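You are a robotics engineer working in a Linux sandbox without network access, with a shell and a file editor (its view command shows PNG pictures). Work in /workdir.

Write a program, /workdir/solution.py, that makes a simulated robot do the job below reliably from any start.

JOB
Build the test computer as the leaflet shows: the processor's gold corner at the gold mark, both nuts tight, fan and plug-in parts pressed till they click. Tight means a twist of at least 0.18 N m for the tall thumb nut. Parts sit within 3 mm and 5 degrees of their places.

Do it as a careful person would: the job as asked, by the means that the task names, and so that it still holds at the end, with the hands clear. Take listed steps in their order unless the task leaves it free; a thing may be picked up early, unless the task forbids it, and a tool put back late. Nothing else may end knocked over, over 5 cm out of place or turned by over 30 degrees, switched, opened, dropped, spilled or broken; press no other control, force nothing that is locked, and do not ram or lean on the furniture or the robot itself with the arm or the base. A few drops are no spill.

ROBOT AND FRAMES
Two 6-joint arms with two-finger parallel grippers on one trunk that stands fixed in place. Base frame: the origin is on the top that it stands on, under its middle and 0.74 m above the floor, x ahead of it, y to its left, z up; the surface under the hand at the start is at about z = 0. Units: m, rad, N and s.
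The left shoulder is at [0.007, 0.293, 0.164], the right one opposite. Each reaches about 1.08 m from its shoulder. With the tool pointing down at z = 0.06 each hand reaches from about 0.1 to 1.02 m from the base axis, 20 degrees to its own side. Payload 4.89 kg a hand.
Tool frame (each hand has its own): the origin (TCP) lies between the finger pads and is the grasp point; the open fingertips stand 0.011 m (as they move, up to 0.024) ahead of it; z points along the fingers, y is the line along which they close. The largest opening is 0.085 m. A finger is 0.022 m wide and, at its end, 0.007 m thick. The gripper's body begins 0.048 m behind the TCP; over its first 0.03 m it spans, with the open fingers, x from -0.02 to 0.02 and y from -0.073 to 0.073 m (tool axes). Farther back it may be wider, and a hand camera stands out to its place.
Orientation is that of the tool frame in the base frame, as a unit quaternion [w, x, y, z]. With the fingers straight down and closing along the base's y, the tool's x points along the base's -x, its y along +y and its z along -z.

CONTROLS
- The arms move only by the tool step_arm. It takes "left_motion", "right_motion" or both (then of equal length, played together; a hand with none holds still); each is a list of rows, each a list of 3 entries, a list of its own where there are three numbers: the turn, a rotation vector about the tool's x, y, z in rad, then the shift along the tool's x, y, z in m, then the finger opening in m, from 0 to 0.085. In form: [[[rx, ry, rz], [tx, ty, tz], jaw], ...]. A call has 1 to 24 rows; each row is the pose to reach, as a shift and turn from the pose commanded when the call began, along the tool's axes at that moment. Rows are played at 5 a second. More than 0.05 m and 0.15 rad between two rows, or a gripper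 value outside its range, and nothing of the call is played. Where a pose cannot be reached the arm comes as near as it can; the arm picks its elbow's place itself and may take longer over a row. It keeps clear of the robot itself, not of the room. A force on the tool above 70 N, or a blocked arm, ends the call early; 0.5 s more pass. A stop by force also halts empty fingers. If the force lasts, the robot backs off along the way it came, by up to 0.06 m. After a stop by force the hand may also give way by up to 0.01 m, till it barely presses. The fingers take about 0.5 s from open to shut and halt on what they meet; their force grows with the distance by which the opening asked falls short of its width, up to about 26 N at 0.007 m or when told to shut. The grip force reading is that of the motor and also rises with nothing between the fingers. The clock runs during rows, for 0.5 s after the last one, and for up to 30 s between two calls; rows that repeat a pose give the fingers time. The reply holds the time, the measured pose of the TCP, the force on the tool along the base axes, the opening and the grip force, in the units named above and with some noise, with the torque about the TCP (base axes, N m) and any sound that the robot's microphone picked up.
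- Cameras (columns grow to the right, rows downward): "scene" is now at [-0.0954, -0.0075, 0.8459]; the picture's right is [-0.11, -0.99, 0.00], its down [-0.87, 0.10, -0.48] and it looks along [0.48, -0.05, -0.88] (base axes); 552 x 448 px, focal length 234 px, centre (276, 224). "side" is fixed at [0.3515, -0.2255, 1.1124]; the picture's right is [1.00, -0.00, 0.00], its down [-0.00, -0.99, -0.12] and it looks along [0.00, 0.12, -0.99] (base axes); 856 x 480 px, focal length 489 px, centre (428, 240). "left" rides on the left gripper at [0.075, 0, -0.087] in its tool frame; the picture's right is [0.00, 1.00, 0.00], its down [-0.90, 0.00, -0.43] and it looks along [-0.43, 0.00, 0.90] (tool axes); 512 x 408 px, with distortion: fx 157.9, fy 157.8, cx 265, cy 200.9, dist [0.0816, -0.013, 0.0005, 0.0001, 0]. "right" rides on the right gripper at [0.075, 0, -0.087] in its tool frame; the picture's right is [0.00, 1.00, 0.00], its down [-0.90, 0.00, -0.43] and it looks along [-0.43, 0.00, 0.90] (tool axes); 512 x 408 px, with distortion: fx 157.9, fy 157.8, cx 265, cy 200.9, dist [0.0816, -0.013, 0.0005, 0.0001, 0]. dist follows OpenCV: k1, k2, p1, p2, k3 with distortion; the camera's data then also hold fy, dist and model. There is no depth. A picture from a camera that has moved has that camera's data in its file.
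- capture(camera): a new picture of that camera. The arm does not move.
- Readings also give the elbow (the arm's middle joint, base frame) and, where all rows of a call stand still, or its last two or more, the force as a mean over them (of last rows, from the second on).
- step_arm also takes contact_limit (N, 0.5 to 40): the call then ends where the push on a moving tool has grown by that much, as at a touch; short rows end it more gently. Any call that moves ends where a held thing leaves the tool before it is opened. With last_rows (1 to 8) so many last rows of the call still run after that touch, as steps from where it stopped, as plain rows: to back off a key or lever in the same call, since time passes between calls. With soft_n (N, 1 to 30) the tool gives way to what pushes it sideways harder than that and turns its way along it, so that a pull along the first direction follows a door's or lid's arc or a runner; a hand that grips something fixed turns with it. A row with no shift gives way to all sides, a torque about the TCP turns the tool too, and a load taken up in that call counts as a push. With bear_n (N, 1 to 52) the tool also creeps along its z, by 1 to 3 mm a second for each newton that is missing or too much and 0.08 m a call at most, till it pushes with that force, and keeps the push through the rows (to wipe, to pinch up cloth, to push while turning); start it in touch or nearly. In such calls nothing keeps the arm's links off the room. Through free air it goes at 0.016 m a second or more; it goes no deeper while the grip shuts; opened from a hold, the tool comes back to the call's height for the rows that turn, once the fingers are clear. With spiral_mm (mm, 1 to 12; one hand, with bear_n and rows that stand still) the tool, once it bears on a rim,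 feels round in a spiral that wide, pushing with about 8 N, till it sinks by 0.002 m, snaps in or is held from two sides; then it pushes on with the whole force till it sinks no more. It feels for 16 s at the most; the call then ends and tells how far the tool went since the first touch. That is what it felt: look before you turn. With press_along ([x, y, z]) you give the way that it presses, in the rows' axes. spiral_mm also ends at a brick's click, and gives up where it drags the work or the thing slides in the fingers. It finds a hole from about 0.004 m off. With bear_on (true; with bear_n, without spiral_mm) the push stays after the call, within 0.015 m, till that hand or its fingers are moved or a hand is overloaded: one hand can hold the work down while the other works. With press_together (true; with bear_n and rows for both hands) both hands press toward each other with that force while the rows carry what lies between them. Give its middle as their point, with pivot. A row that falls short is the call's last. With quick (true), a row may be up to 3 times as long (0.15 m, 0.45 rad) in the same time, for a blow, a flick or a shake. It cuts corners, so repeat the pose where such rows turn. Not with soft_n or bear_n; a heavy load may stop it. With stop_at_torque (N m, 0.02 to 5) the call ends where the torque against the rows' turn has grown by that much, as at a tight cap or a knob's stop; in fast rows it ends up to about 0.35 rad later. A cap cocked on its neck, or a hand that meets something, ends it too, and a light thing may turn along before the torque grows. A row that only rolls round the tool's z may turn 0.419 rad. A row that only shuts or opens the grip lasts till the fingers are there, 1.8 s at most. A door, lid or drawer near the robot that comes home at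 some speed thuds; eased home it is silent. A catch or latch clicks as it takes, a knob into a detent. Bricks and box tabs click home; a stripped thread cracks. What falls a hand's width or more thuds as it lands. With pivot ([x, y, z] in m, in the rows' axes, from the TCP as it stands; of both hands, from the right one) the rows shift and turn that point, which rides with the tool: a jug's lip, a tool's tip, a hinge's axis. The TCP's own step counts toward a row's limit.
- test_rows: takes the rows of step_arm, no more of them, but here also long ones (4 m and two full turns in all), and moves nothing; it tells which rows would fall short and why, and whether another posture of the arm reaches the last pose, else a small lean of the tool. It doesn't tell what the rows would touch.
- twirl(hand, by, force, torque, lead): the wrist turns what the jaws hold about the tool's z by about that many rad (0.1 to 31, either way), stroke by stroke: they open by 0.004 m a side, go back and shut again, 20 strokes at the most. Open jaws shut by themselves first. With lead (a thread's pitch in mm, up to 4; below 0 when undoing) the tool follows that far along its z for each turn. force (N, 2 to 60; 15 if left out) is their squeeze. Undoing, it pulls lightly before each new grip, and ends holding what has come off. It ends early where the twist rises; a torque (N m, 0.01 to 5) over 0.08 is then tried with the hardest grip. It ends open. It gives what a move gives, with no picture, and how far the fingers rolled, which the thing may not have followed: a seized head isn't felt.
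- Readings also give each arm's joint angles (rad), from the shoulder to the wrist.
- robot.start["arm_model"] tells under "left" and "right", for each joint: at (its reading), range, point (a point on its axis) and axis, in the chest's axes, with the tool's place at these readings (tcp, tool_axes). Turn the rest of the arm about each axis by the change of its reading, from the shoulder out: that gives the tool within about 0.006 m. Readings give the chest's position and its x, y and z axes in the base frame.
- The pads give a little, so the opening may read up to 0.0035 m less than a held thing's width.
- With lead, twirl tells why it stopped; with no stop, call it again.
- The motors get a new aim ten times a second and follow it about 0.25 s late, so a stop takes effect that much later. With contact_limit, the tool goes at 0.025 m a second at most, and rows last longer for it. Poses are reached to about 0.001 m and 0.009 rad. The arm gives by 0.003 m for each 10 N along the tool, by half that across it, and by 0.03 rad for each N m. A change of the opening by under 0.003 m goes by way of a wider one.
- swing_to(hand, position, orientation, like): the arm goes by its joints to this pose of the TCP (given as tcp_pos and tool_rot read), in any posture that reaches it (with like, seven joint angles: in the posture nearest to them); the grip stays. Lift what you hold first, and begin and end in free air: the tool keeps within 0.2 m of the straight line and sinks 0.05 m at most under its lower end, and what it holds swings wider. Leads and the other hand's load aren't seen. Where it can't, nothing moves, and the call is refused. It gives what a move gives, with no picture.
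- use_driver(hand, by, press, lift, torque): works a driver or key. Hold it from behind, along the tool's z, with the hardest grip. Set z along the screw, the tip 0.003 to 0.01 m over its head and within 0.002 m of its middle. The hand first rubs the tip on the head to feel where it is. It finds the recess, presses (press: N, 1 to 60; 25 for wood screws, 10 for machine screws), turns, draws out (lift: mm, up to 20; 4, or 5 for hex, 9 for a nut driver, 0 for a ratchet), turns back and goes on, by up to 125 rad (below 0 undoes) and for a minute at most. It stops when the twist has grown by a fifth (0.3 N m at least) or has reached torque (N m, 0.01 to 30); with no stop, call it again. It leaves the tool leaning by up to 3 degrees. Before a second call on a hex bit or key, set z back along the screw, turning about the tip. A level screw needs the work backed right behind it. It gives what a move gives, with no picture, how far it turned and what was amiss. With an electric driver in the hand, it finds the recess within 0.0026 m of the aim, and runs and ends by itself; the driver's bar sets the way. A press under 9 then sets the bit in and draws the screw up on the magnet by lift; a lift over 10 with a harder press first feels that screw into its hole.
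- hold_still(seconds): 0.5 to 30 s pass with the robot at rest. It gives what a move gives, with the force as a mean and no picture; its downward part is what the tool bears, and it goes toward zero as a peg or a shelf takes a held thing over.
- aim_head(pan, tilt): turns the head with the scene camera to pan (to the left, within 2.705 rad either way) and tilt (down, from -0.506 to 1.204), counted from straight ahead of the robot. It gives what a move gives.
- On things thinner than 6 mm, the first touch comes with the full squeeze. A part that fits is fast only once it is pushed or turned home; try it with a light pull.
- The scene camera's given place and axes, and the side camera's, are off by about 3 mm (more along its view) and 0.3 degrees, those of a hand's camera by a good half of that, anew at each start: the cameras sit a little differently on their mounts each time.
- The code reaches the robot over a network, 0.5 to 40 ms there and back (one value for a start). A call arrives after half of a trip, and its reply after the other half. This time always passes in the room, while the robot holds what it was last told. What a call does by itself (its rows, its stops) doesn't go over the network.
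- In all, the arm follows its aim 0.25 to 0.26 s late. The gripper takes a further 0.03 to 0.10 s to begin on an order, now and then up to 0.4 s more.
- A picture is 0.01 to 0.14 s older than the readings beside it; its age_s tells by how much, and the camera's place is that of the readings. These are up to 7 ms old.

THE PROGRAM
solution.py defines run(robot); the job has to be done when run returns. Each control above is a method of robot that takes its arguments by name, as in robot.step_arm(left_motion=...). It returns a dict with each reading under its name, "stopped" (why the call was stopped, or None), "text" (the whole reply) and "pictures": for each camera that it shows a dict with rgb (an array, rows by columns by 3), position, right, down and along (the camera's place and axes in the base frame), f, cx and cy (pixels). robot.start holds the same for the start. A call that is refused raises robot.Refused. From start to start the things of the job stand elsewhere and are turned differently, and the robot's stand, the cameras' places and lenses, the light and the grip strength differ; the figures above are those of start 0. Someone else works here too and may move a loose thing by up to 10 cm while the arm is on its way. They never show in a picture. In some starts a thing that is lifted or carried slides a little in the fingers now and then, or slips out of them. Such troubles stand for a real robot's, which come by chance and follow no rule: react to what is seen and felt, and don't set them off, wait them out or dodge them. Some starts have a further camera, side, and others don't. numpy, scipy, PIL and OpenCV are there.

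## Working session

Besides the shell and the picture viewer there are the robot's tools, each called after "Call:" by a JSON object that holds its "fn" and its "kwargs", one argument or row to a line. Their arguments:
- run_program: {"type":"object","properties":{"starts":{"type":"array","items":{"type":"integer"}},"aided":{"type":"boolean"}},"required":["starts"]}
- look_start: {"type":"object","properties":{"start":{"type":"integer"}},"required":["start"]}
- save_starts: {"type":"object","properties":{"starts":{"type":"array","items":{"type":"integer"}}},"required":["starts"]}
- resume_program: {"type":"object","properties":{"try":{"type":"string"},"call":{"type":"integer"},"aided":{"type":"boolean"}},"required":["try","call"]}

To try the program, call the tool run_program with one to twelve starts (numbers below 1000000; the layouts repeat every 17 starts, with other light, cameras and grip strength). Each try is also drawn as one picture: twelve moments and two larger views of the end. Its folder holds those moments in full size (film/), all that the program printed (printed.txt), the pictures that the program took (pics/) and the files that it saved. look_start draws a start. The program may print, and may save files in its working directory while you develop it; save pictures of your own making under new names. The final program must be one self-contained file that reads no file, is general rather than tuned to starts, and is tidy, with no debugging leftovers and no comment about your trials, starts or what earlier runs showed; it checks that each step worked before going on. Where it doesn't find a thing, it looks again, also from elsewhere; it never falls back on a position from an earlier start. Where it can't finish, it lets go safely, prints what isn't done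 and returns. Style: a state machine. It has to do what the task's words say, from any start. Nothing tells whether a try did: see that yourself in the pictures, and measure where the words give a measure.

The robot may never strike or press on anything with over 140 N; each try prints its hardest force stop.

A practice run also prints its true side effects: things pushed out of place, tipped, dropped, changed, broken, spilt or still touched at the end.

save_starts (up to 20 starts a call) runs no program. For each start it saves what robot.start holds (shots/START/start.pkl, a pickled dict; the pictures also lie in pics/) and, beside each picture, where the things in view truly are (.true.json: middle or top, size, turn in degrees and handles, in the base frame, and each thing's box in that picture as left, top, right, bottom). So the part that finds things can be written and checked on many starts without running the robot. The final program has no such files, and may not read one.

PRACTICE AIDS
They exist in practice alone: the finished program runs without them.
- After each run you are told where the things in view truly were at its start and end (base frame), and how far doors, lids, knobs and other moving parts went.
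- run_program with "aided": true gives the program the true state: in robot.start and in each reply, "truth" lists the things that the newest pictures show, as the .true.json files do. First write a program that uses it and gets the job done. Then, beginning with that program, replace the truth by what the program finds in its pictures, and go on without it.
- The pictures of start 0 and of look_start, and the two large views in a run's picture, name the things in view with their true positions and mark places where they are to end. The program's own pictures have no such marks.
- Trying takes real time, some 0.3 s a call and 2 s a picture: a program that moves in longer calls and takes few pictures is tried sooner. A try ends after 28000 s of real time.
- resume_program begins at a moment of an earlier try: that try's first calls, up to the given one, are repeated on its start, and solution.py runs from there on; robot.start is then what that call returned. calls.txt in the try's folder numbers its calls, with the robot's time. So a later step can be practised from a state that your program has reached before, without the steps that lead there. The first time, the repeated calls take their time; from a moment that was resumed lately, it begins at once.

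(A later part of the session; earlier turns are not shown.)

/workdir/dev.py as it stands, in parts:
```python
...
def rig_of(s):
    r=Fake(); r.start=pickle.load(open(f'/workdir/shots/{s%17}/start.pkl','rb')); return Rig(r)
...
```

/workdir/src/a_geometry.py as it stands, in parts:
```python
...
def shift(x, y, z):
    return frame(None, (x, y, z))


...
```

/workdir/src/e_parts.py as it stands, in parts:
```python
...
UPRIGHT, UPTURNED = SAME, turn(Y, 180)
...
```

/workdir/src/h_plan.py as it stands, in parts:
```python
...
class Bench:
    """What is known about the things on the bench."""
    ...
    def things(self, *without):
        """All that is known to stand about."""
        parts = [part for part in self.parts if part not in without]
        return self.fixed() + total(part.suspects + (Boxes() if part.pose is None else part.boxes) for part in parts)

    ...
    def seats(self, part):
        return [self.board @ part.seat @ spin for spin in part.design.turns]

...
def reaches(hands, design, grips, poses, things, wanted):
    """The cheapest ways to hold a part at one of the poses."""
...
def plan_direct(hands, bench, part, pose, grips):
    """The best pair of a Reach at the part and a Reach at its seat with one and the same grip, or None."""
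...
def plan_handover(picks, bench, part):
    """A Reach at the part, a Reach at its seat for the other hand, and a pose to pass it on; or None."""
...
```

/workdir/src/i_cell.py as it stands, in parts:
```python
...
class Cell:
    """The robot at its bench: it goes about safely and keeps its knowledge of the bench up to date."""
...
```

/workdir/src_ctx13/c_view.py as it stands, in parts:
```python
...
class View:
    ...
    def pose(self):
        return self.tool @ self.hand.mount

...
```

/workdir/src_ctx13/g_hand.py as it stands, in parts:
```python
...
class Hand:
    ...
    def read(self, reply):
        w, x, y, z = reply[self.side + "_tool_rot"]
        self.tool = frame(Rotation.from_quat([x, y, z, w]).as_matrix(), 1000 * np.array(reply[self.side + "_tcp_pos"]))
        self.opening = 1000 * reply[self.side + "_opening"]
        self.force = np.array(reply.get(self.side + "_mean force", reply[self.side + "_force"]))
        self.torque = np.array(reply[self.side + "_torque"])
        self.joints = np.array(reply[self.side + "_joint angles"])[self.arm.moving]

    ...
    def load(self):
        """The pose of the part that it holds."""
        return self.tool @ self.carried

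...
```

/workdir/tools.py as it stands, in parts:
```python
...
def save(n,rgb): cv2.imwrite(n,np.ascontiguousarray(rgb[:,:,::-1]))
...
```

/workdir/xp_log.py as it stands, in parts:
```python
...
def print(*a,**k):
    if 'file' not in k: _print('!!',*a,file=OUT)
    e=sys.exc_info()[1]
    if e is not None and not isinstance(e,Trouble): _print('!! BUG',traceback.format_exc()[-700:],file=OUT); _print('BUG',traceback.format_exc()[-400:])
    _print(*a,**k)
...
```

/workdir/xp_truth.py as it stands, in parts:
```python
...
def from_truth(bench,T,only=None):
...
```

View /workdir/v/a.png

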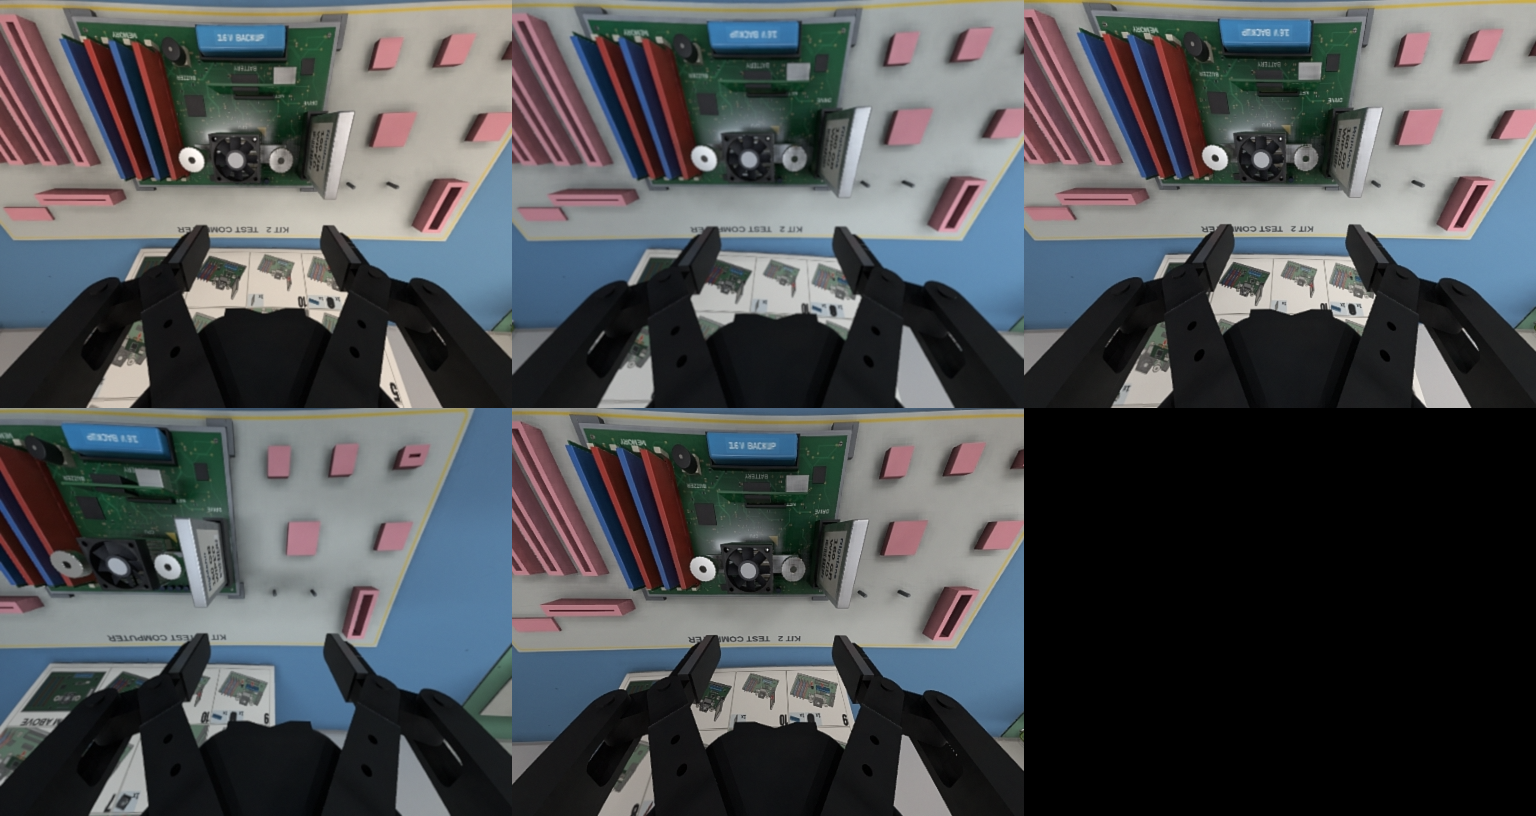

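View /workdir/runs/028_start110/film.png

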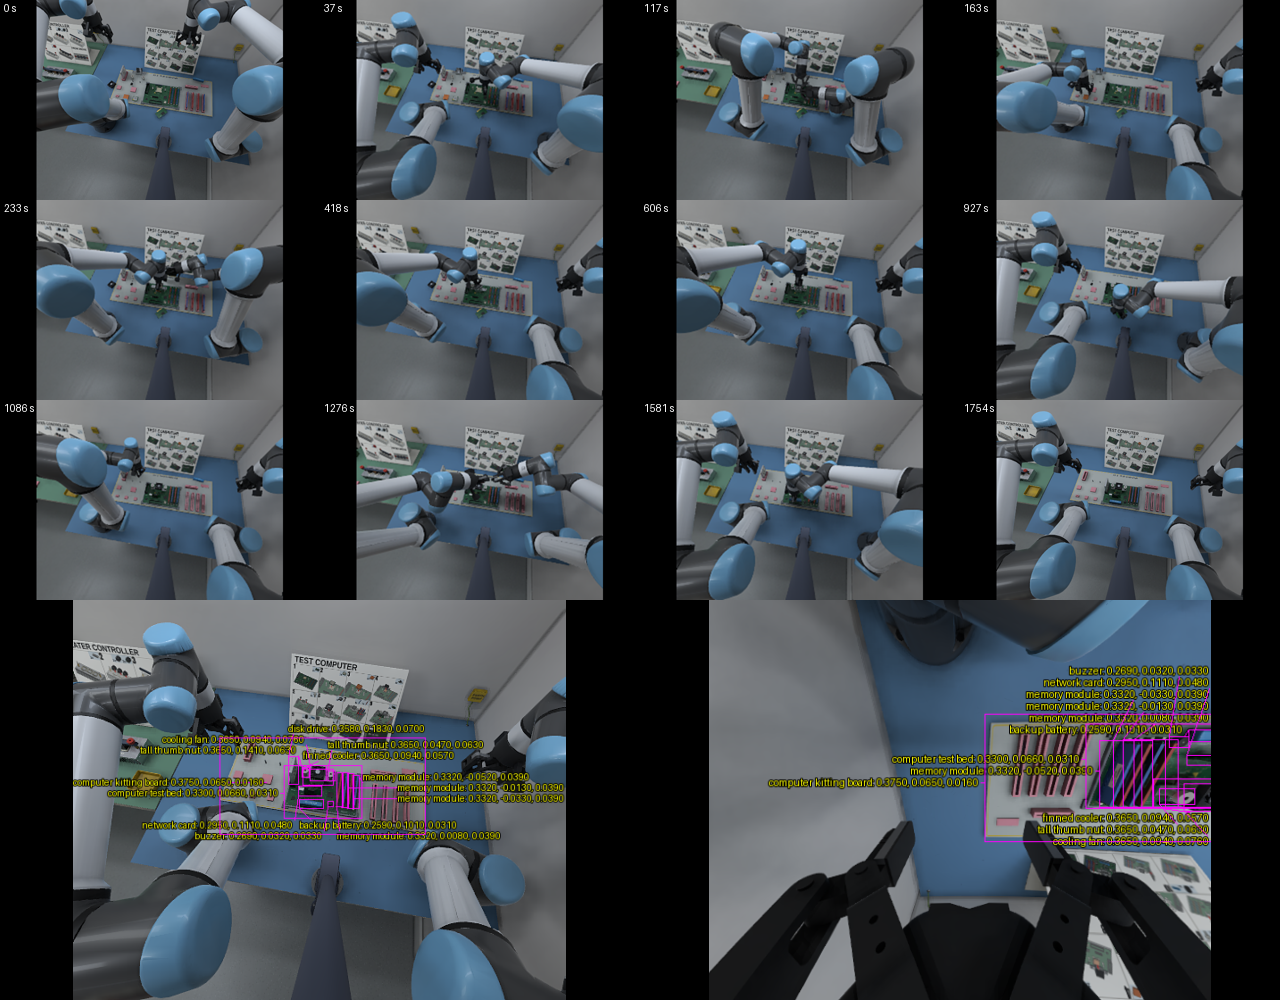

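Call:
{"fn": "run_program", "kwargs": {
  "starts": [104,107,112,114,116]
}}

```text
start 104: the program ran to its end; ended at 1342 s after 678 calls; force stops 0; side effects: none; picture: runs/029_start104/film.png
truly, at the start (base frame, m): salvaged processor middle [0.165, 0.105, 0.02], turned -90.0 degrees; copper block middle [0.165, 0.175, 0.022], turned -90.0 degrees; finned cooler middle [0.24, 0.14, 0.037], turned -90.0 degrees; backup battery middle [0.369, -0.217, 0.019], turned 96.0 degrees; tall thumb nut middle [0.343, 0.115, 0.027], turned 103.0 degrees; tall thumb nut middle [0.315, 0.165, 0.027], turned 90.0 degrees; cooling fan middle [0.189, 0.269, 0.022], turned 55.0 degrees; memory module middle [0.215, -0.314, 0.025], turned -90.0 degrees; memory module middle [0.215, -0.274, 0.025], turned -90.0 degrees; memory module middle [0.215, -0.354, 0.025], turned -90.0 degrees; memory module middle [0.215, -0.394, 0.025], turned -90.0 degrees; network card middle [0.387, -0.394, 0.014], turned 95.0 degrees; buzzer middle [0.086, -0.033, 0.009], turned 40.0 degrees; disk drive middle [0.35, 0.24, 0.058], turned -90.0 degrees; leaflet middle [0.577, -0.083, 0.133], turned -90.0 degrees; computer kitting board middle [0.275, -0.085, 0.016], turned -90.0 degrees
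truly, at the end (base frame, m): salvaged processor middle [0.265, -0.057, 0.028], turned -90.0 degrees; copper block middle [0.265, -0.056, 0.035], turned -90.0 degrees; finned cooler middle [0.265, -0.057, 0.057], turned -90.0 degrees; backup battery middle [0.369, -0.217, 0.019], turned 96.0 degrees; tall thumb nut middle [0.265, -0.103, 0.063], turned 11.0 degrees; tall thumb nut middle [0.265, -0.009, 0.063], turned -15.0 degrees; cooling fan middle [0.265, -0.057, 0.076], turned 0.0 degrees; memory module middle [0.232, -0.142, 0.039], turned -90.0 degrees; memory module middle [0.232, -0.163, 0.039], turned -90.0 degrees; memory module middle [0.232, -0.183, 0.04], turned -90.0 degrees; memory module middle [0.232, -0.202, 0.04], turned -90.0 degrees; network card middle [0.196, -0.039, 0.049], turned -90.0 degrees; buzzer middle [0.049, 0.026, 0.009], turned 170.0 degrees; disk drive middle [0.35, 0.24, 0.058], turned -90.0 degrees; red thumb nut middle [0.275, 0.672, 0.083], turned -90.0 degrees; computer kitting board middle [0.275, -0.085, 0.016], turned -90.0 degrees
copper block: it has slipped in the fingers, or out of them
buzzer: it is no longer as it was
buzzer: it is not to be seen
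Not done: buzzer, battery, disk drive

start 107: the simulator could not run this start; take another

start 112: the program ran to its end; ended at 2063 s after 972 calls; force stops 0; side effects: none; picture: runs/029_start112/film.png
truly, at the start (base frame, m): salvaged processor middle [0.165, 0.205, 0.02], turned -90.0 degrees; copper block middle [0.165, 0.275, 0.022], turned -90.0 degrees; finned cooler middle [0.093, -0.002, 0.019], turned -88.0 degrees; backup battery middle [0.29, -0.397, 0.011], turned -145.0 degrees; tall thumb nut middle [0.356, 0.199, 0.027], turned -37.0 degrees; tall thumb nut middle [0.383, 0.254, 0.027], turned -140.0 degrees; cooling fan middle [0.275, 0.406, 0.014], turned 144.0 degrees; memory module middle [0.215, -0.214, 0.025], turned -90.0 degrees; memory module middle [0.215, -0.174, 0.025], turned -90.0 degrees; memory module middle [0.215, -0.254, 0.025], turned -90.0 degrees; memory module middle [0.215, -0.294, 0.025], turned -90.0 degrees; network card middle [0.355, -0.221, 0.028], turned -80.0 degrees; buzzer middle [0.398, 0.152, 0.017], turned -36.0 degrees; disk drive middle [0.35, 0.34, 0.058], turned -90.0 degrees; leaflet middle [0.575, -0.051, 0.133], turned -88.0 degrees; computer kitting board middle [0.275, 0.015, 0.016], turned -90.0 degrees
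truly, at the end (base frame, m): salvaged processor middle [0.265, 0.044, 0.028], turned -91.0 degrees; copper block middle [0.264, 0.044, 0.035], turned -90.0 degrees; finned cooler middle [0.264, 0.043, 0.057], turned -90.0 degrees; backup battery middle [0.159, 0.051, 0.031], turned 90.0 degrees; tall thumb nut middle [0.265, 0.091, 0.063], turned 170.0 degrees; tall thumb nut middle [0.265, -0.003, 0.063], turned 92.0 degrees; cooling fan middle [0.264, 0.043, 0.076], turned 90.0 degrees; memory module middle [0.232, -0.043, 0.039], turned -90.0 degrees; memory module middle [0.232, -0.062, 0.039], turned -90.0 degrees; memory module middle [0.232, -0.082, 0.039], turned -90.0 degrees; memory module middle [0.231, -0.102, 0.039], turned -90.0 degrees; network card middle [0.195, 0.06, 0.048], turned -90.0 degrees; buzzer middle [0.169, -0.017, 0.033], turned -90.0 degrees; disk drive middle [0.258, 0.133, 0.07], turned -90.0 degrees; computer test bed middle [0.23, 0.016, 0.031], turned -90.0 degrees; computer kitting board middle [0.275, 0.015, 0.016], turned -90.0 degrees
copper block: the left hand was stopped on its way
cooler: it is no longer as it was
buzzer: the right hand was stopped on its way
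buzzer: the fingers did not close on it as they should
buzzer: the fingers did not close on it as they should
buzzer: the right hand was stopped on its way
The test computer is built.

start 114: the program ran to its end; ended at 1695 s after 967 calls; force stops 0; side effects: none; picture: runs/029_start114/film.png
truly, at the start (base frame, m): salvaged processor middle [0.215, 0.155, 0.02], turned -90.0 degrees; copper block middle [0.215, 0.225, 0.022], turned -90.0 degrees; finned cooler middle [0.118, 0.21, 0.019], turned -129.0 degrees; backup battery middle [0.502, -0.3, 0.015], turned -162.0 degrees; tall thumb nut middle [0.414, 0.086, 0.027], turned -101.0 degrees; tall thumb nut middle [0.4, 0.23, 0.027], turned -80.0 degrees; cooling fan middle [0.304, 0.255, 0.021], turned 148.0 degrees; memory module middle [0.265, -0.264, 0.025], turned -90.0 degrees; memory module middle [0.265, -0.224, 0.025], turned -90.0 degrees; memory module middle [0.265, -0.304, 0.025], turned -90.0 degrees; memory module middle [0.265, -0.344, 0.025], turned -90.0 degrees; network card middle [0.415, -0.062, 0.014], turned 95.0 degrees; buzzer middle [0.269, 0.365, 0.008], turned 119.0 degrees; disk drive middle [0.4, 0.29, 0.058], turned -90.0 degrees; leaflet middle [0.603, 0.009, 0.133], turned -91.0 degrees; computer kitting board middle [0.325, -0.035, 0.016], turned -90.0 degrees
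truly, at the end (base frame, m): salvaged processor middle [0.315, -0.006, 0.028], turned -90.0 degrees; copper block middle [0.315, -0.006, 0.035], turned -90.0 degrees; finned cooler middle [0.314, -0.007, 0.057], turned -90.0 degrees; backup battery middle [0.209, 0.001, 0.031], turned -90.0 degrees; tall thumb nut middle [0.315, 0.041, 0.063], turned -180.0 degrees; tall thumb nut middle [0.315, -0.053, 0.063], turned 168.0 degrees; cooling fan middle [0.314, -0.007, 0.076], turned 1.0 degrees; memory module middle [0.282, -0.092, 0.039], turned -90.0 degrees; memory module middle [0.282, -0.113, 0.039], turned -90.0 degrees; memory module middle [0.282, -0.132, 0.039], turned -90.0 degrees; memory module middle [0.282, -0.152, 0.039], turned -90.0 degrees; network card middle [0.245, 0.011, 0.05], turned -90.0 degrees; buzzer middle [0.219, -0.067, 0.033], turned -90.0 degrees; disk drive middle [0.308, 0.083, 0.07], turned -90.0 degrees; scrap tray middle [0.195, 0.645, 0.013], turned -92.0 degrees; red thumb nut middle [0.325, 0.722, 0.083], turned -90.0 degrees
memory module 3: it does not go in
memory module 3: the fingers did not close on it as they should
memory module 3: the fingers did not close on it as they should
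The test computer is built.

start 116: the program ran to its end; ended at 1500 s after 678 calls; force stops 0; side effects: none; picture: runs/029_start116/film.png
truly, at the start (base frame, m): salvaged processor middle [0.165, 0.155, 0.02], turned -90.0 degrees; copper block middle [0.165, 0.225, 0.022], turned -90.0 degrees; finned cooler middle [0.447, 0.285, 0.023], turned 97.0 degrees; backup battery middle [0.401, -0.326, 0.02], turned 78.0 degrees; tall thumb nut middle [0.388, 0.113, 0.027], turned 118.0 degrees; tall thumb nut middle [0.328, 0.241, 0.027], turned 5.0 degrees; cooling fan middle [0.231, 0.271, 0.022], turned -24.0 degrees; memory module middle [0.215, -0.264, 0.025], turned -90.0 degrees; memory module middle [0.215, -0.224, 0.025], turned -90.0 degrees; memory module middle [0.215, -0.304, 0.025], turned -90.0 degrees; memory module middle [0.215, -0.344, 0.025], turned -90.0 degrees; network card middle [0.395, 0.051, 0.014], turned -1.0 degrees; buzzer middle [0.192, 0.328, 0.017], turned 39.0 degrees; disk drive middle [0.35, 0.29, 0.058], turned -90.0 degrees; leaflet middle [0.574, -0.014, 0.133], turned -92.0 degrees; computer kitting board middle [0.275, -0.035, 0.016], turned -90.0 degrees
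truly, at the end (base frame, m): salvaged processor middle [0.264, -0.007, 0.028], turned -90.0 degrees; copper block middle [0.265, -0.007, 0.035], turned -90.0 degrees; finned cooler middle [0.266, -0.008, 0.057], turned 90.0 degrees; backup battery middle [0.401, -0.326, 0.02], turned 78.0 degrees; tall thumb nut middle [0.372, 0.197, 0.027], turned -157.0 degrees; tall thumb nut middle [0.265, 0.04, 0.063], turned -27.0 degrees; cooling fan middle [0.23, 0.271, 0.022], turned -22.0 degrees; memory module middle [0.215, -0.265, 0.025], turned -90.0 degrees; memory module middle [0.215, -0.225, 0.025], turned -90.0 degrees; memory module middle [0.215, -0.305, 0.025], turned -90.0 degrees; memory module middle [0.215, -0.345, 0.025], turned -90.0 degrees; network card middle [0.395, 0.051, 0.014], turned -1.0 degrees; buzzer middle [0.192, 0.328, 0.017], turned 39.0 degrees; disk drive middle [0.35, 0.29, 0.058], turned -90.0 degrees; red thumb nut middle [0.275, 0.722, 0.083], turned -90.0 degrees; computer kitting board middle [0.275, -0.035, 0.016], turned -90.0 degrees
nut 2: it is no longer as it was
nut 2: it is no longer as it was
nut 2: it is no longer as it was
Not done: nut 2, fan, memory module 1, memory module 2, memory module 3, memory module 4, network card, buzzer, battery, disk drive
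```

```bash
cd /workdir && cat dev.py | head -60; ls runs/029_start116/pics | head -4; cat runs/029_start116/pics/$(ls runs/029_start116/pics | grep json | tail -1); python3 - <<'P'
import json,glob,os,numpy as np
for s in (116,104):
    fs=sorted(glob.glob(f'runs/029_start{s}/pics/*.json'),key=lambda f:int(os.path.basename(f).split('_')[0]))
    out=[]
    for f in fs:
        d=json.load(open(f)); n=os.path.basename(f)[:-5]
        if 'true' in n: continue
        out.append('%s%s'%(n.replace('_left','l').replace('_right','r'),tuple(int(round(1000*x)) for x in d['position'])))
    print(s,len(out)); print(' '.join(out[-125 if s==116 else -110:]).replace(', ',','))
P
```

```text
import glob,pickle,json,time,sys
exec(''.join(open(f).read() for f in sorted(glob.glob('/workdir/src/[a-z]_*.py'))))
from tools import grid,gam,save,truth
np.set_printoptions(precision=2,suppress=True,linewidth=170)
class Fake: pass
def rig_of(s):
    r=Fake(); r.start=pickle.load(open(f'/workdir/shots/{s%17}/start.pkl','rb')); return Rig(r)
exec(open('/workdir/devfn.py').read())
exec(open('/workdir/xp_truth.py').read())
000_left.json
000_left.png
000_right.json
000_right.png
{"position": [0.3458, 0.139, 0.1759], "right": [-0.0029, 1.0, -0.0091], "down": [0.9028, 0.0066, 0.4301], "along": [0.4301, -0.007, -0.9028], "f": 157.9, "cx": 265.0, "cy": 200.9, "fy": 157.8, "dist": [0.0816, -0.013, 0.0005, 0.0001, 0], "model": "radial", "age_s": 0.105}116 194
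257r(182,-184,257) 259r(340,-284,256) 261r(259,-383,258) 263r(339,-484,258) 268l(314,263,180) 271l(417,321,182) 273l(375,58,170) 276l(374,-59,173) 278l(423,-98,169) 280l(424,25,166) 283l(173,239,168) 285l(235,345,168) 288l(469,115,256) 291l(468,316,257) 293l(589,415,257) 296r(470,-84,255) 298r(470,-282,258) 300r(590,-386,258) 303r(469,-484,258) 306r(230,-302,184) 309r(124,-242,184) 311r(199,-158,213) 313r(198,-278,212) 318l(304,245,176) 320l(367,140,179) 322l(364,271,178) 324l(303,167,177) 327l(284,231,178) 330l(366,271,178) 332l(304,166,179) 334l(365,142,178) 336l(304,245,179) 338l(429,13,256) 341l(100,114,259) 343l(431,215,257) 346l(179,315,257) 348l(431,416,255) 353r(100,-84,257) 355r(432,-184,257) 357r(181,-284,258) 359r(432,-383,256) 362r(220,-485,259) 365r(378,-163,166) 368r(380,-44,164) 372r(130,-190,169) 374r(190,-293,171) 376r(229,-323,172) 378r(124,-262,171) 382l(380,167,166) 384l(380,48,167) 386l(339,15,259) 389l(179,115,258) 392l(339,215,258) 395l(180,315,259) 397l(340,416,258) 402r(178,-84,258) 404r(338,-184,258) 406r(179,-283,258) 408r(341,-384,259) 410r(302,-484,258) 413l(364,268,180) 415l(304,164,180) 417l(417,231,177) 420l(300,229,177) 424l(283,211,177) 437l(312,223,177) 439l(432,224,175) 441l(424,158,177) 443l(364,264,177) 446l(298,200,177) 459l(346,139,177) 461l(346,258,177) 464l(296,199,178) 479l(349,139,179) 481l(349,259,179) 484l(298,199,180) 494l(347,140,176) 497l(348,257,178) 499l(298,197,179) 515l(344,139,179) 517l(346,260,178) 520l(295,198,176) 530l(347,257,176) 532l(345,135,178) 534l(305,234,178) 548l(346,256,178) 550l(345,138,178) 552l(294,198,178) 564l(346,255,177) 566l(347,136,177) 568l(296,198,179) 580l(345,258,176) 582l(346,139,177) 585l(296,199,179) 596l(345,259,176) 598l(347,137,178) 600l(306,234,178) 603l(347,257,177) 605l(346,133,178)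 608l(306,232,176) 619l(348,257,178) 621l(347,136,179) 623l(309,235,177) 626l(346,134,176) 628l(344,257,177) 631l(296,195,179) 642l(345,257,176) 645l(347,138,177) 648l(295,197,178) 658l(347,257,179) 660l(348,137,178) 663l(297,197,179) 673l(346,257,175) 675l(344,135,176) 677l(410,249,177) 679l(305,188,178) 681l(306,235,178) 693l(346,257,177) 695l(346,136,176) 698l(296,198,179) 709l(345,256,177) 711l(345,136,178) 713l(298,195,178) 726l(347,254,176) 729l(346,139,176)
104 197
416l(140,-24,130) 430r(220,-181,234) 431l(140,-24,131) 435r(229,-337,174) 437r(228,-456,173) 440r(342,-395,160) 455r(343,-203,154) 456l(116,-86,160) 469r(361,-206,183) 470l(116,-86,160) 475r(326,-370,156) 477r(447,-370,155) 479r(390,-386,183) 488r(296,-109,273) 489l(284,95,374) 506l(198,32,192) 507r(249,-212,129) 519l(198,28,213) 520r(248,-212,129) 523r(97,32,147) 525r(36,-72,148) 529r(172,-116,125) 533r(36,-72,150) 535r(96,33,151) 537r(32,-88,216) 539r(143,-88,217) 541r(144,22,217) 543r(33,22,216) 546r(237,-8,168) 548r(236,-128,168) 550r(232,-174,174) 552r(231,-53,175) 556l(180,-34,257) 558l(340,67,257) 561l(181,168,256) 563l(341,268,255) 565l(260,367,256) 568r(341,-134,257) 570r(180,-234,256) 572r(342,-335,256) 574r(261,-434,256) 576r(341,-536,256) 578r(329,-109,197) 580r(208,-109,196) 582r(209,-8,177) 584r(330,-9,178) 587l(470,67,256) 589l(470,265,256) 591l(590,366,256) 595r(471,-134,256) 597r(470,-336,257) 599r(552,-436,256) 601r(471,-536,257) 604l(183,69,191) 606l(244,-34,191) 609r(157,-122,172) 611r(262,-62,171) 613r(226,-165,197) 615r(227,-44,197) 618l(429,-33,257) 620l(100,67,257) 622l(430,166,256) 624l(100,267,256) 627l(432,366,256) 630r(101,-133,257) 632r(432,-234,257) 634r(221,-336,256) 636r(432,-436,257) 638r(181,-535,256) 641l(340,-33,257) 643l(180,66,257) 645l(341,168,256) 647l(180,266,256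) 649l(341,366,256) 652r(180,-135,256) 654r(342,-236,257) 656r(221,-336,256) 658r(342,-435,257) 660r(181,-535,257) 663r(267,-152,217) 665r(328,-49,217) 667r(214,-113,212) 670r(332,-114,212) 673l(471,-33,256) 675l(471,166,257) 677l(551,265,255) 679l(470,366,255) 682r(469,-235,258) 684r(469,-436,257) 686r(590,-537,255) 689r(314,-65,241) 691r(194,-65,240) 693r(309,-2,235) 695r(248,-108,233) 698l(193,90,185) 700l(253,-14,185) 703l(99,-34,257) 705l(430,66,256) 707l(100,168,256) 709l(429,266,256) 711l(180,367,256) 714r(430,-135,258) 716r(138,-236,257) 718r(429,-336,257) 720r(220,-435,257) 722r(430,-535,256) 724r(246,-378,182) 726r(144,-317,181) 728r(135,-283,168) 730r(239,-344,167)
```

```bash
cd /workdir && cat > tl.py <<'P'
import sys
from PIL import Image,ImageDraw
import glob
run=sys.argv[1]; ns=sys.argv[2:]
o=Image.new('RGB',(512*3,408*((len(ns)+2)//3)))
for k,n in enumerate(ns):
    im=Image.open(glob.glob(f'runs/{run}/pics/{int(n):03d}_*.png')[0]).convert('RGB'); ImageDraw.Draw(im).text((4,4),n,fill='yellow'); o.paste(im,(k%3*512,k//3*408))
o.save('v/a.png')
P
python3 tl.py 029_start116 413 420 424 459 464 729; cp v/a.png v/b.png; python3 tl.py 029_start104 523 525 529 537 541 543; sed -n 420,470p runs/029_start116/calls.txt | tr '\n' ';'; cat devfn.py | head -50
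```

```text
420 801.2 s step_arm;421 801.2 s capture;422 802.9 s step_arm;423 804.2 s step_arm;424 805.5 s step_arm;425 806.9 s step_arm;426 808.2 s step_arm;427 809.5 s step_arm;428 811.2 s step_arm;429 812.4 s step_arm;430 814.1 s step_arm;431 815.5 s step_arm;432 817.7 s step_arm;433 818.9 s step_arm;434 820.4 s step_arm;435 821.9 s step_arm;436 821.9 s capture;437 823.0 s step_arm;438 823.0 s capture;439 850.5 s step_arm;440 850.5 s capture;441 852.1 s step_arm;442 853.9 s step_arm;443 855.0 s step_arm;444 856.8 s step_arm;445 858.3 s step_arm;446 860.4 s step_arm;447 861.5 s step_arm;448 863.1 s step_arm;449 864.5 s step_arm;450 864.5 s capture;451 865.7 s step_arm;452 866.4 s step_arm;453 866.5 s capture;454 895.0 s step_arm;455 895.0 s capture;456 896.7 s step_arm;457 898.1 s step_arm;458 899.4 s step_arm;459 900.7 s step_arm;460 902.0 s step_arm;461 903.4 s step_arm;462 905.1 s step_arm;463 906.3 s step_arm;464 908.0 s step_arm;465 909.4 s step_arm;466 911.5 s step_arm;467 912.7 s step_arm;468 914.2 s step_arm;469 915.7 s step_arm;470 915.7 s capture;
def zoom(v,P,half,size,things=(),g=.7,screens=None,boxes=None):
    P=np.array(P,float); d=unit(P-v.eye); dist=norm(P-v.eye); up=v.pose[:3,1]
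    r=unit(np.cross(up,d)); dn=np.cross(d,r)
    t=(np.arange(size)+.5)/size*2*half-half; U,V=np.meshgrid(t,t)
    im=gam(np.clip(v.sample(v.rgb,v.project(P+U[...,None]*r+V[...,None]*dn),cv2.INTER_CUBIC),0,255),g).copy()
    def put(Q,col):
        Q=Q-v.eye; s=dist/np.maximum(Q@d,1e-3)
        for a,b in zip((Q@r*s+half)/(2*half)*size,(Q@dn*s+half)/(2*half)*size):
            if 0<=a<size and 0<=b<size: im[int(b),int(a)]=col
    for sh,T in things:
        e=sh.edges_from(carry(inverse(T),v.eye)); e=e[v.sees(carry(T,e[:,:3]),screens)]
        for k in (-.3,-.15,0,.15,.3): put(carry(T,e[:,:3]+k*e[:,3:6]),(255,0,255))
    if boxes is not None: put(wire(boxes),(255,255,0))
    return im
def label(im,t):
    cv2.putText(im,t,(3,14),0,.45,(0,0,0),3); cv2.putText(im,t,(3,14),0,.45,(255,255,0),1); return im
def wire(B,n=40):
    out=[]
    for T,h in zip(B.poses,B.halves):
        for k in range(3):
            for a,b in itertools.product((-1,1),repeat=2):
                p=np.zeros((n,3)); p[:,k]=np.linspace(-1,1,n); p[:,k-1]=a; p[:,k-2]=b; out.append(carry(T,p*h))
    return np.vstack(out)
def fitdims(views,make,x0,T,slack=2.,reaches=(2,1.5,1.2,1.2),screens=None):
    x=np.array(x0,float); slack=np.broadcast_to(slack,x.shape)
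    for reach in reaches:
        sh=make(*x); D=[]
        for k in range(len(x)):
            for h in (1e-3,-1e-3):
                s2=make(*(x+h*np.eye(len(x))[k]))
                if s2.edges.shape==sh.edges.shape: break
            D.append((s2.edges[:,:3]-sh.edges[:,:3])/h)
        D=np.array(D); idx={tuple(p):i for i,p in enumerate(sh.edges[:,:3])}
        J=[];E=[];W=[]
        for n_,v in enumerate(views):
            Tv=T[n_] if isinstance(T,list) else T
            pts,found,nrm,ln,cl,off=match_edges(v,sh,Tv,reach,screens)
            if not len(pts): continue
            ii=[idx[tuple(p)] for p in pts]; p0=v.project(carry(Tv,pts))
            J.append(np.array([((v.project(carry(Tv,pts+.01*d[ii]))-p0)*nrm).sum(1)/.01 for d in D]).T); E.append(-off); W.append(ln*cl)
        J,E,W=np.vstack(J),np.concatenate(E),np.concatenate(W); dx=0*x
        for wd in (reach,.5*reach,.35*reach,.3*reach):
            w=W/(1+((E+J@dx)/wd)**2)**2; N=J.T@(J*w[:,None])+np.diag(1/slack**2); dx=-np.linalg.solve(N,J.T@(E*w)+(x-x0)/slack**2)
        x=x+dx
    return x,float(np.round(np.median(abs(E+J@dx)),2))
def posed(sh,T):
    s=Shape(); s.boxes=sh.boxes.at(T); e=sh.edges.copy(); e[:,:3]=carry(T,e[:,:3])
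    for k in (3,6,9): e[:,k:k+3]=e[:,k:k+3]@T[:3,:3].T
    s.edges=e; return s
```

View /workdir/v/b.png

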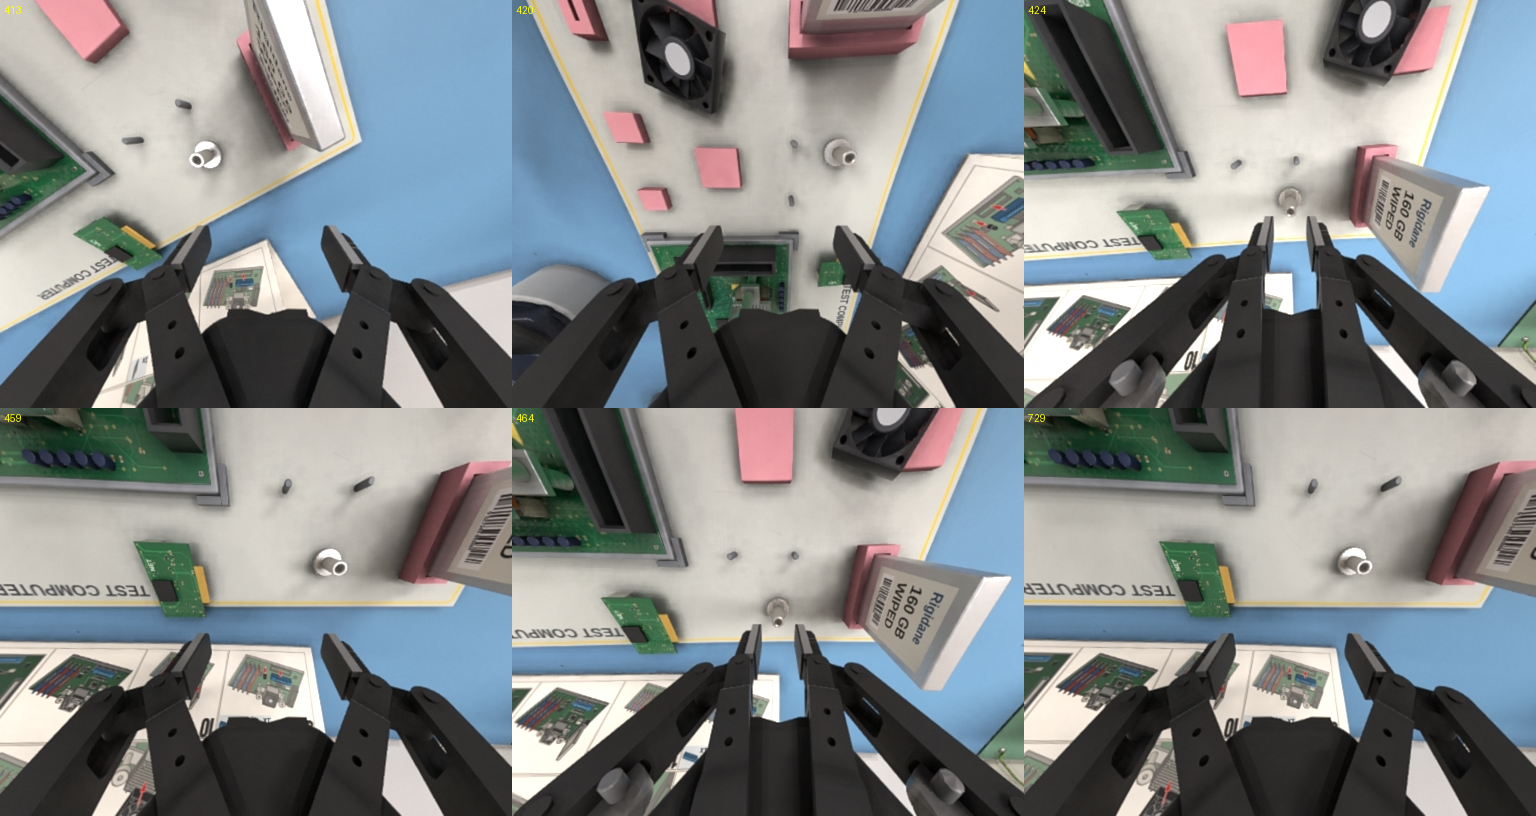

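View /workdir/v/a.png

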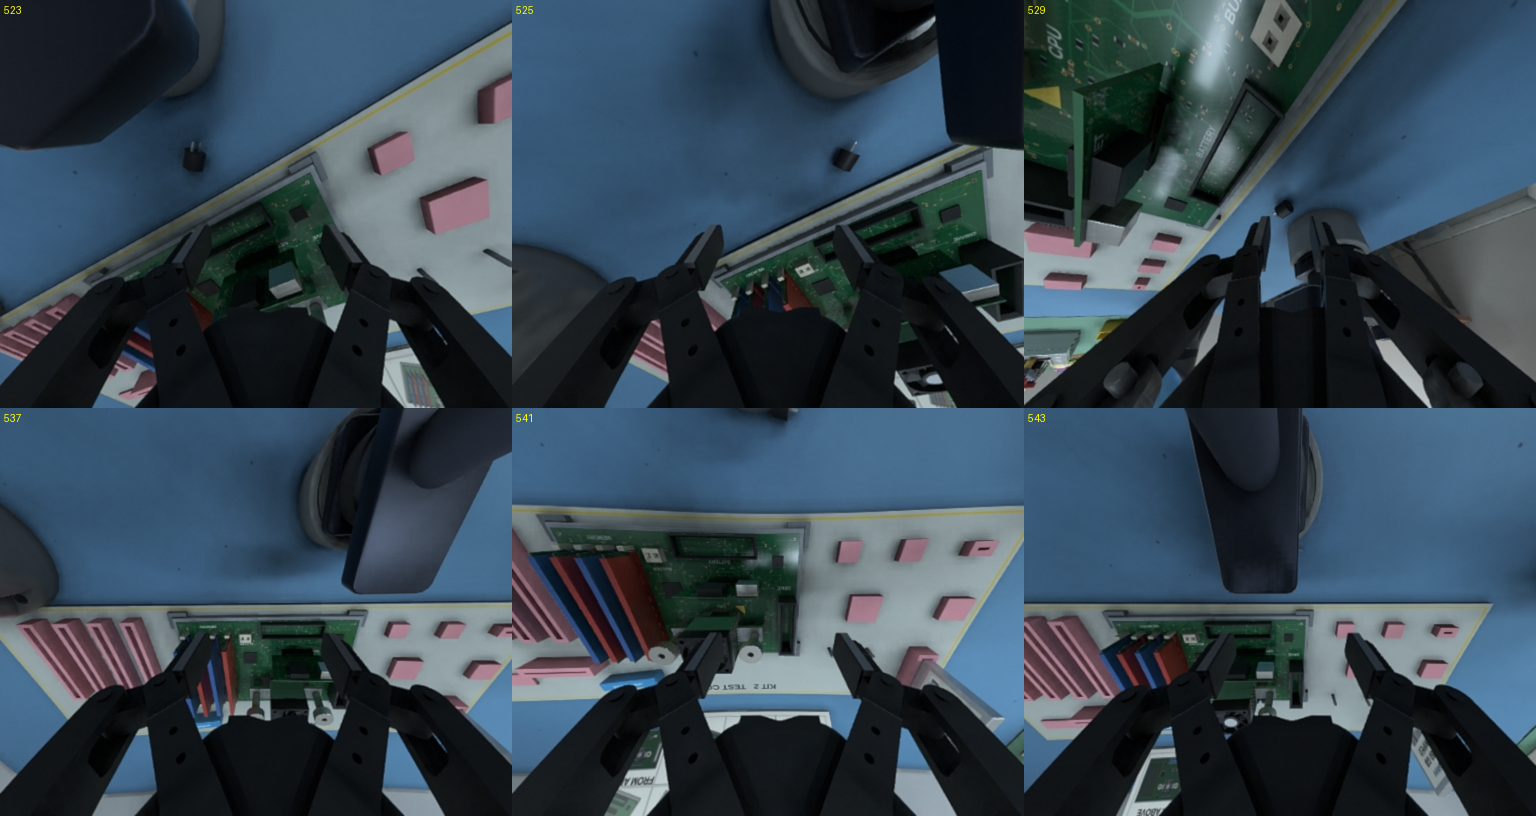

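```bash
cd /workdir && python3 - <<'P'
import json,glob,os,numpy as np
for s in (116,):
    fs=sorted(glob.glob(f'runs/029_start{s}/pics/*.json'),key=lambda f:int(os.path.basename(f).split('_')[0]))
    out=[]
    for f in fs:
        d=json.load(open(f)); n=os.path.basename(f)[:-5]
        out.append('%s%s'%(n.replace('_left','l').replace('_right','r'),tuple(int(round(1000*x)) for x in d['position'])))
    print(' '.join(out[22:72]).replace(', ',','))
P
grep -E -A3 "^(plan|inspect|regrip|set_down) nut" runs/022_start14/detail.txt | grep -v "    measure\|^--" | cut -c1-220 | head -40; grep stock runs/022_start14/detail.txt; cat xp_truth.py | head -50
```

```text
051l(138,214,155) 053l(141,95,155) 056l(213,153,187) 070l(281,-7,186) 071r(156,-68,106) 080l(312,-8,195) 081r(156,-68,105) 086l(202,277,159) 089l(100,217,159) 091l(147,225,194) 102l(229,-7,184) 103r(342,-88,130) 111l(250,-6,206) 112r(342,-88,130) 117l(385,308,179) 119l(505,309,180) 122l(458,359,161) 131l(264,67,184) 132r(326,-114,129) 141l(264,65,196) 142r(326,-114,129) 147l(267,268,178) 149l(388,266,177) 151l(318,314,189) 162l(265,114,205) 163r(298,-80,125) 212l(313,97,228) 214l(349,165,179) 216l(453,105,179) 218l(333,58,218) 220l(442,58,218) 222l(441,168,219) 224l(331,168,218) 227l(294,59,178) 229l(235,162,177) 231l(314,92,165) 233l(192,93,167) 235l(298,183,180) 237l(419,181,176) 239l(304,246,178) 241l(366,142,178) 244l(179,16,258) 246l(341,116,257) 248l(178,218,258) 250l(341,316,258) 252l(261,415,256) 255r(339,-83,258) 257r(182,-184,257) 259r(340,-284,256) 261r(259,-383,258)
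inspect nut 1 #133 t234 real278
plan nut 1 #139 t242 real285
    l w25 o41 c4.4+2.0 tip[ 0.  0. 26.] z[ 0.  0. -1.] y[0. 1. 0.] -> l w25 o41 c4.4+2.4 tip[ 0.  0. 26.] z[ 0.  0. -1.] y[0. 1. 0.] 
approach nut 1 #139 t242 real288
inspect nut 2 #197 t393 real407
plan nut 2 #202 t397 real412
    l w25 o41 c4.4+1.6 tip[ 0.  0. 26.] z[ 0.  0. -1.] y[ 0.9 -0.5  0. ] -> l w25 o41 c4.4+2.7 tip[ 0.  0. 26.] z[ 0.  0. -1.] y[ 0.9 -0.5  0. ] 
approach nut 2 #202 t397 real414
inspect nut 2 #258 t542 real522
    seated nut 2 cred 1.31 [ 0.1  0.3  0.2 -0.   0.  -0. ]  e-t[ 0.4 -0.4  0.2] y-155 t0
    stock cooler [446.9 284.6  23. ]
    stock nut 1 [387.6 113.6  27.4]
    stock nut 2 [327.6 241.2  26.9]
    stock fan [231.  271.6  20.8]
    stock network card [395.4  51.   14.2]
    stock buzzer [191.6 327.9  16.5]
    stock battery [ 401.3 -325.5   20.1]


def truth_pose(part,t):
    """rough pose from a truth entry (tilt direction unknown)"""
    D=part.design; c=np.array(t['centre'])*1e3; R=turn(Z,t['yaw']+90)
    if t['tilt']>40:
        if D is CARD: R=turn(Z,t['yaw']+90)@D.rests[0]
        elif t['tilt']>150: R=R@UPTURNED
        else: R=R@turn(Y,90)
    return shift(*c)@R@shift(*-D.middle)
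def from_truth(bench,T,only=None):
    keys={'processor':'processor','copper':'copper','cooler':'cooler','nut':'nut','fan':'fan','network':'card','buzzer':'buzzer','battery':'battery','disk':'disk'}
    if only is None:
        cu=[t for t in T if 'copper' in t['name']][0]['centre']; bench.kit=bench.board=shift(cu[0]*1e3+65,cu[1]*1e3-260,0)
        lf=[t for t in T if 'leaf' in t['name']][0]; bench.leaflet=shift(lf['centre'][0]*1e3,lf['centre'][1]*1e3,0)@turn(Z,lf['yaw']+90)@shift(-96.5,0,0)
    nuts=[t for t in T if 'nut' in t['name']]
    for p in bench.parts if only is None else [only]:
        if p.holder is not None: p.pose=bench.kit@p.holder; continue
        c=[t for t in T if keys[p.name.split()[0]] in t['name']]
        if p.design is NUT and only is None: c=[nuts.pop(0)]
        if c: p.pose=truth_pose(p,min(c,key=lambda t:0 if p.pose is None else norm(np.array(t['centre'])*1e3-p.middle)))
```

```bash
cd /workdir && python3 tl.py 029_start116 147 214 218 239 241 320; cat > a11.py <<'P'
exec(open('/workdir/dev.py').read())
def setup(s,upto):
    rig=rig_of(s); cell=Cell.__new__(Cell); cell.rig=rig; cell.hands=rig.hands; b=cell.bench=Bench(); cell.first_views=[]
    T=pickle.load(open('/workdir/truths.pkl','rb'))[s%17]; from_truth(b,T)
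    for p in b.parts[:upto]: p.pose=b.board@p.seat; p.fitted=True
    for h in rig.hands: h.tool=h.aim=h.home; h.joints=h.home_joints; h.opening=80
    return rig,cell,b
if __name__=='__main__':
  for s,upto,xy in ((14,4,(372,197)),(14,3,(372,197)),(0,4,(450,100)),(1,4,(430,200))):
    rig,cell,b=setup(s,upto); p=b.parts[upto]; p.pose=shift(*xy,27)@UPTURNED@shift(*-p.design.middle); t=time.time()
    d,c=plan_direct(rig.hands,b,p,p.pose,p.design.grips)
    picks=reaches(rig.hands,p.design,p.design.grips,[p.pose],b.things(p),150)
    upright=[g for g in p.design.grips if g.pose[2,2]<-.99 or g in p.design.special]
    puts=reaches(rig.hands,p.design,upright,b.seats(p),b.things(p),150)
    r,c2=plan_handover(picks,b,p)
    print(s,upto,d,len(picks),[sum(w.hand is h for w in picks) for h in rig.hands],[sum(w.hand is h for w in puts) for h in rig.hands],r and [(w.hand.side,w.grip.width,w.grip.pose[:3,2].round(1)) for w in r[:2]],c2,time.time()-t)
P
export OMP_NUM_THREADS=1 OPENBLAS_NUM_THREADS=1; timeout 400 python3 a11.py 2>&1 | tail -20 | cut -c1-400
```

```text
14 4 None 409 [225, 184] [528, 552] None inf 27.3578999042511
14 3 None 409 [225, 184] [552, 528] None inf 31.33746862411499
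0 4 None 471 [229, 242] [552, 552] [('left', 11.6, array([0., 0., 1.])), ('right', np.float64(25.4), array([ 0.,  0., -1.]))] 12.844713510571518 28.81198787689209
1 4 None 432 [225, 207] [552, 528] None inf 28.90834903717041
```

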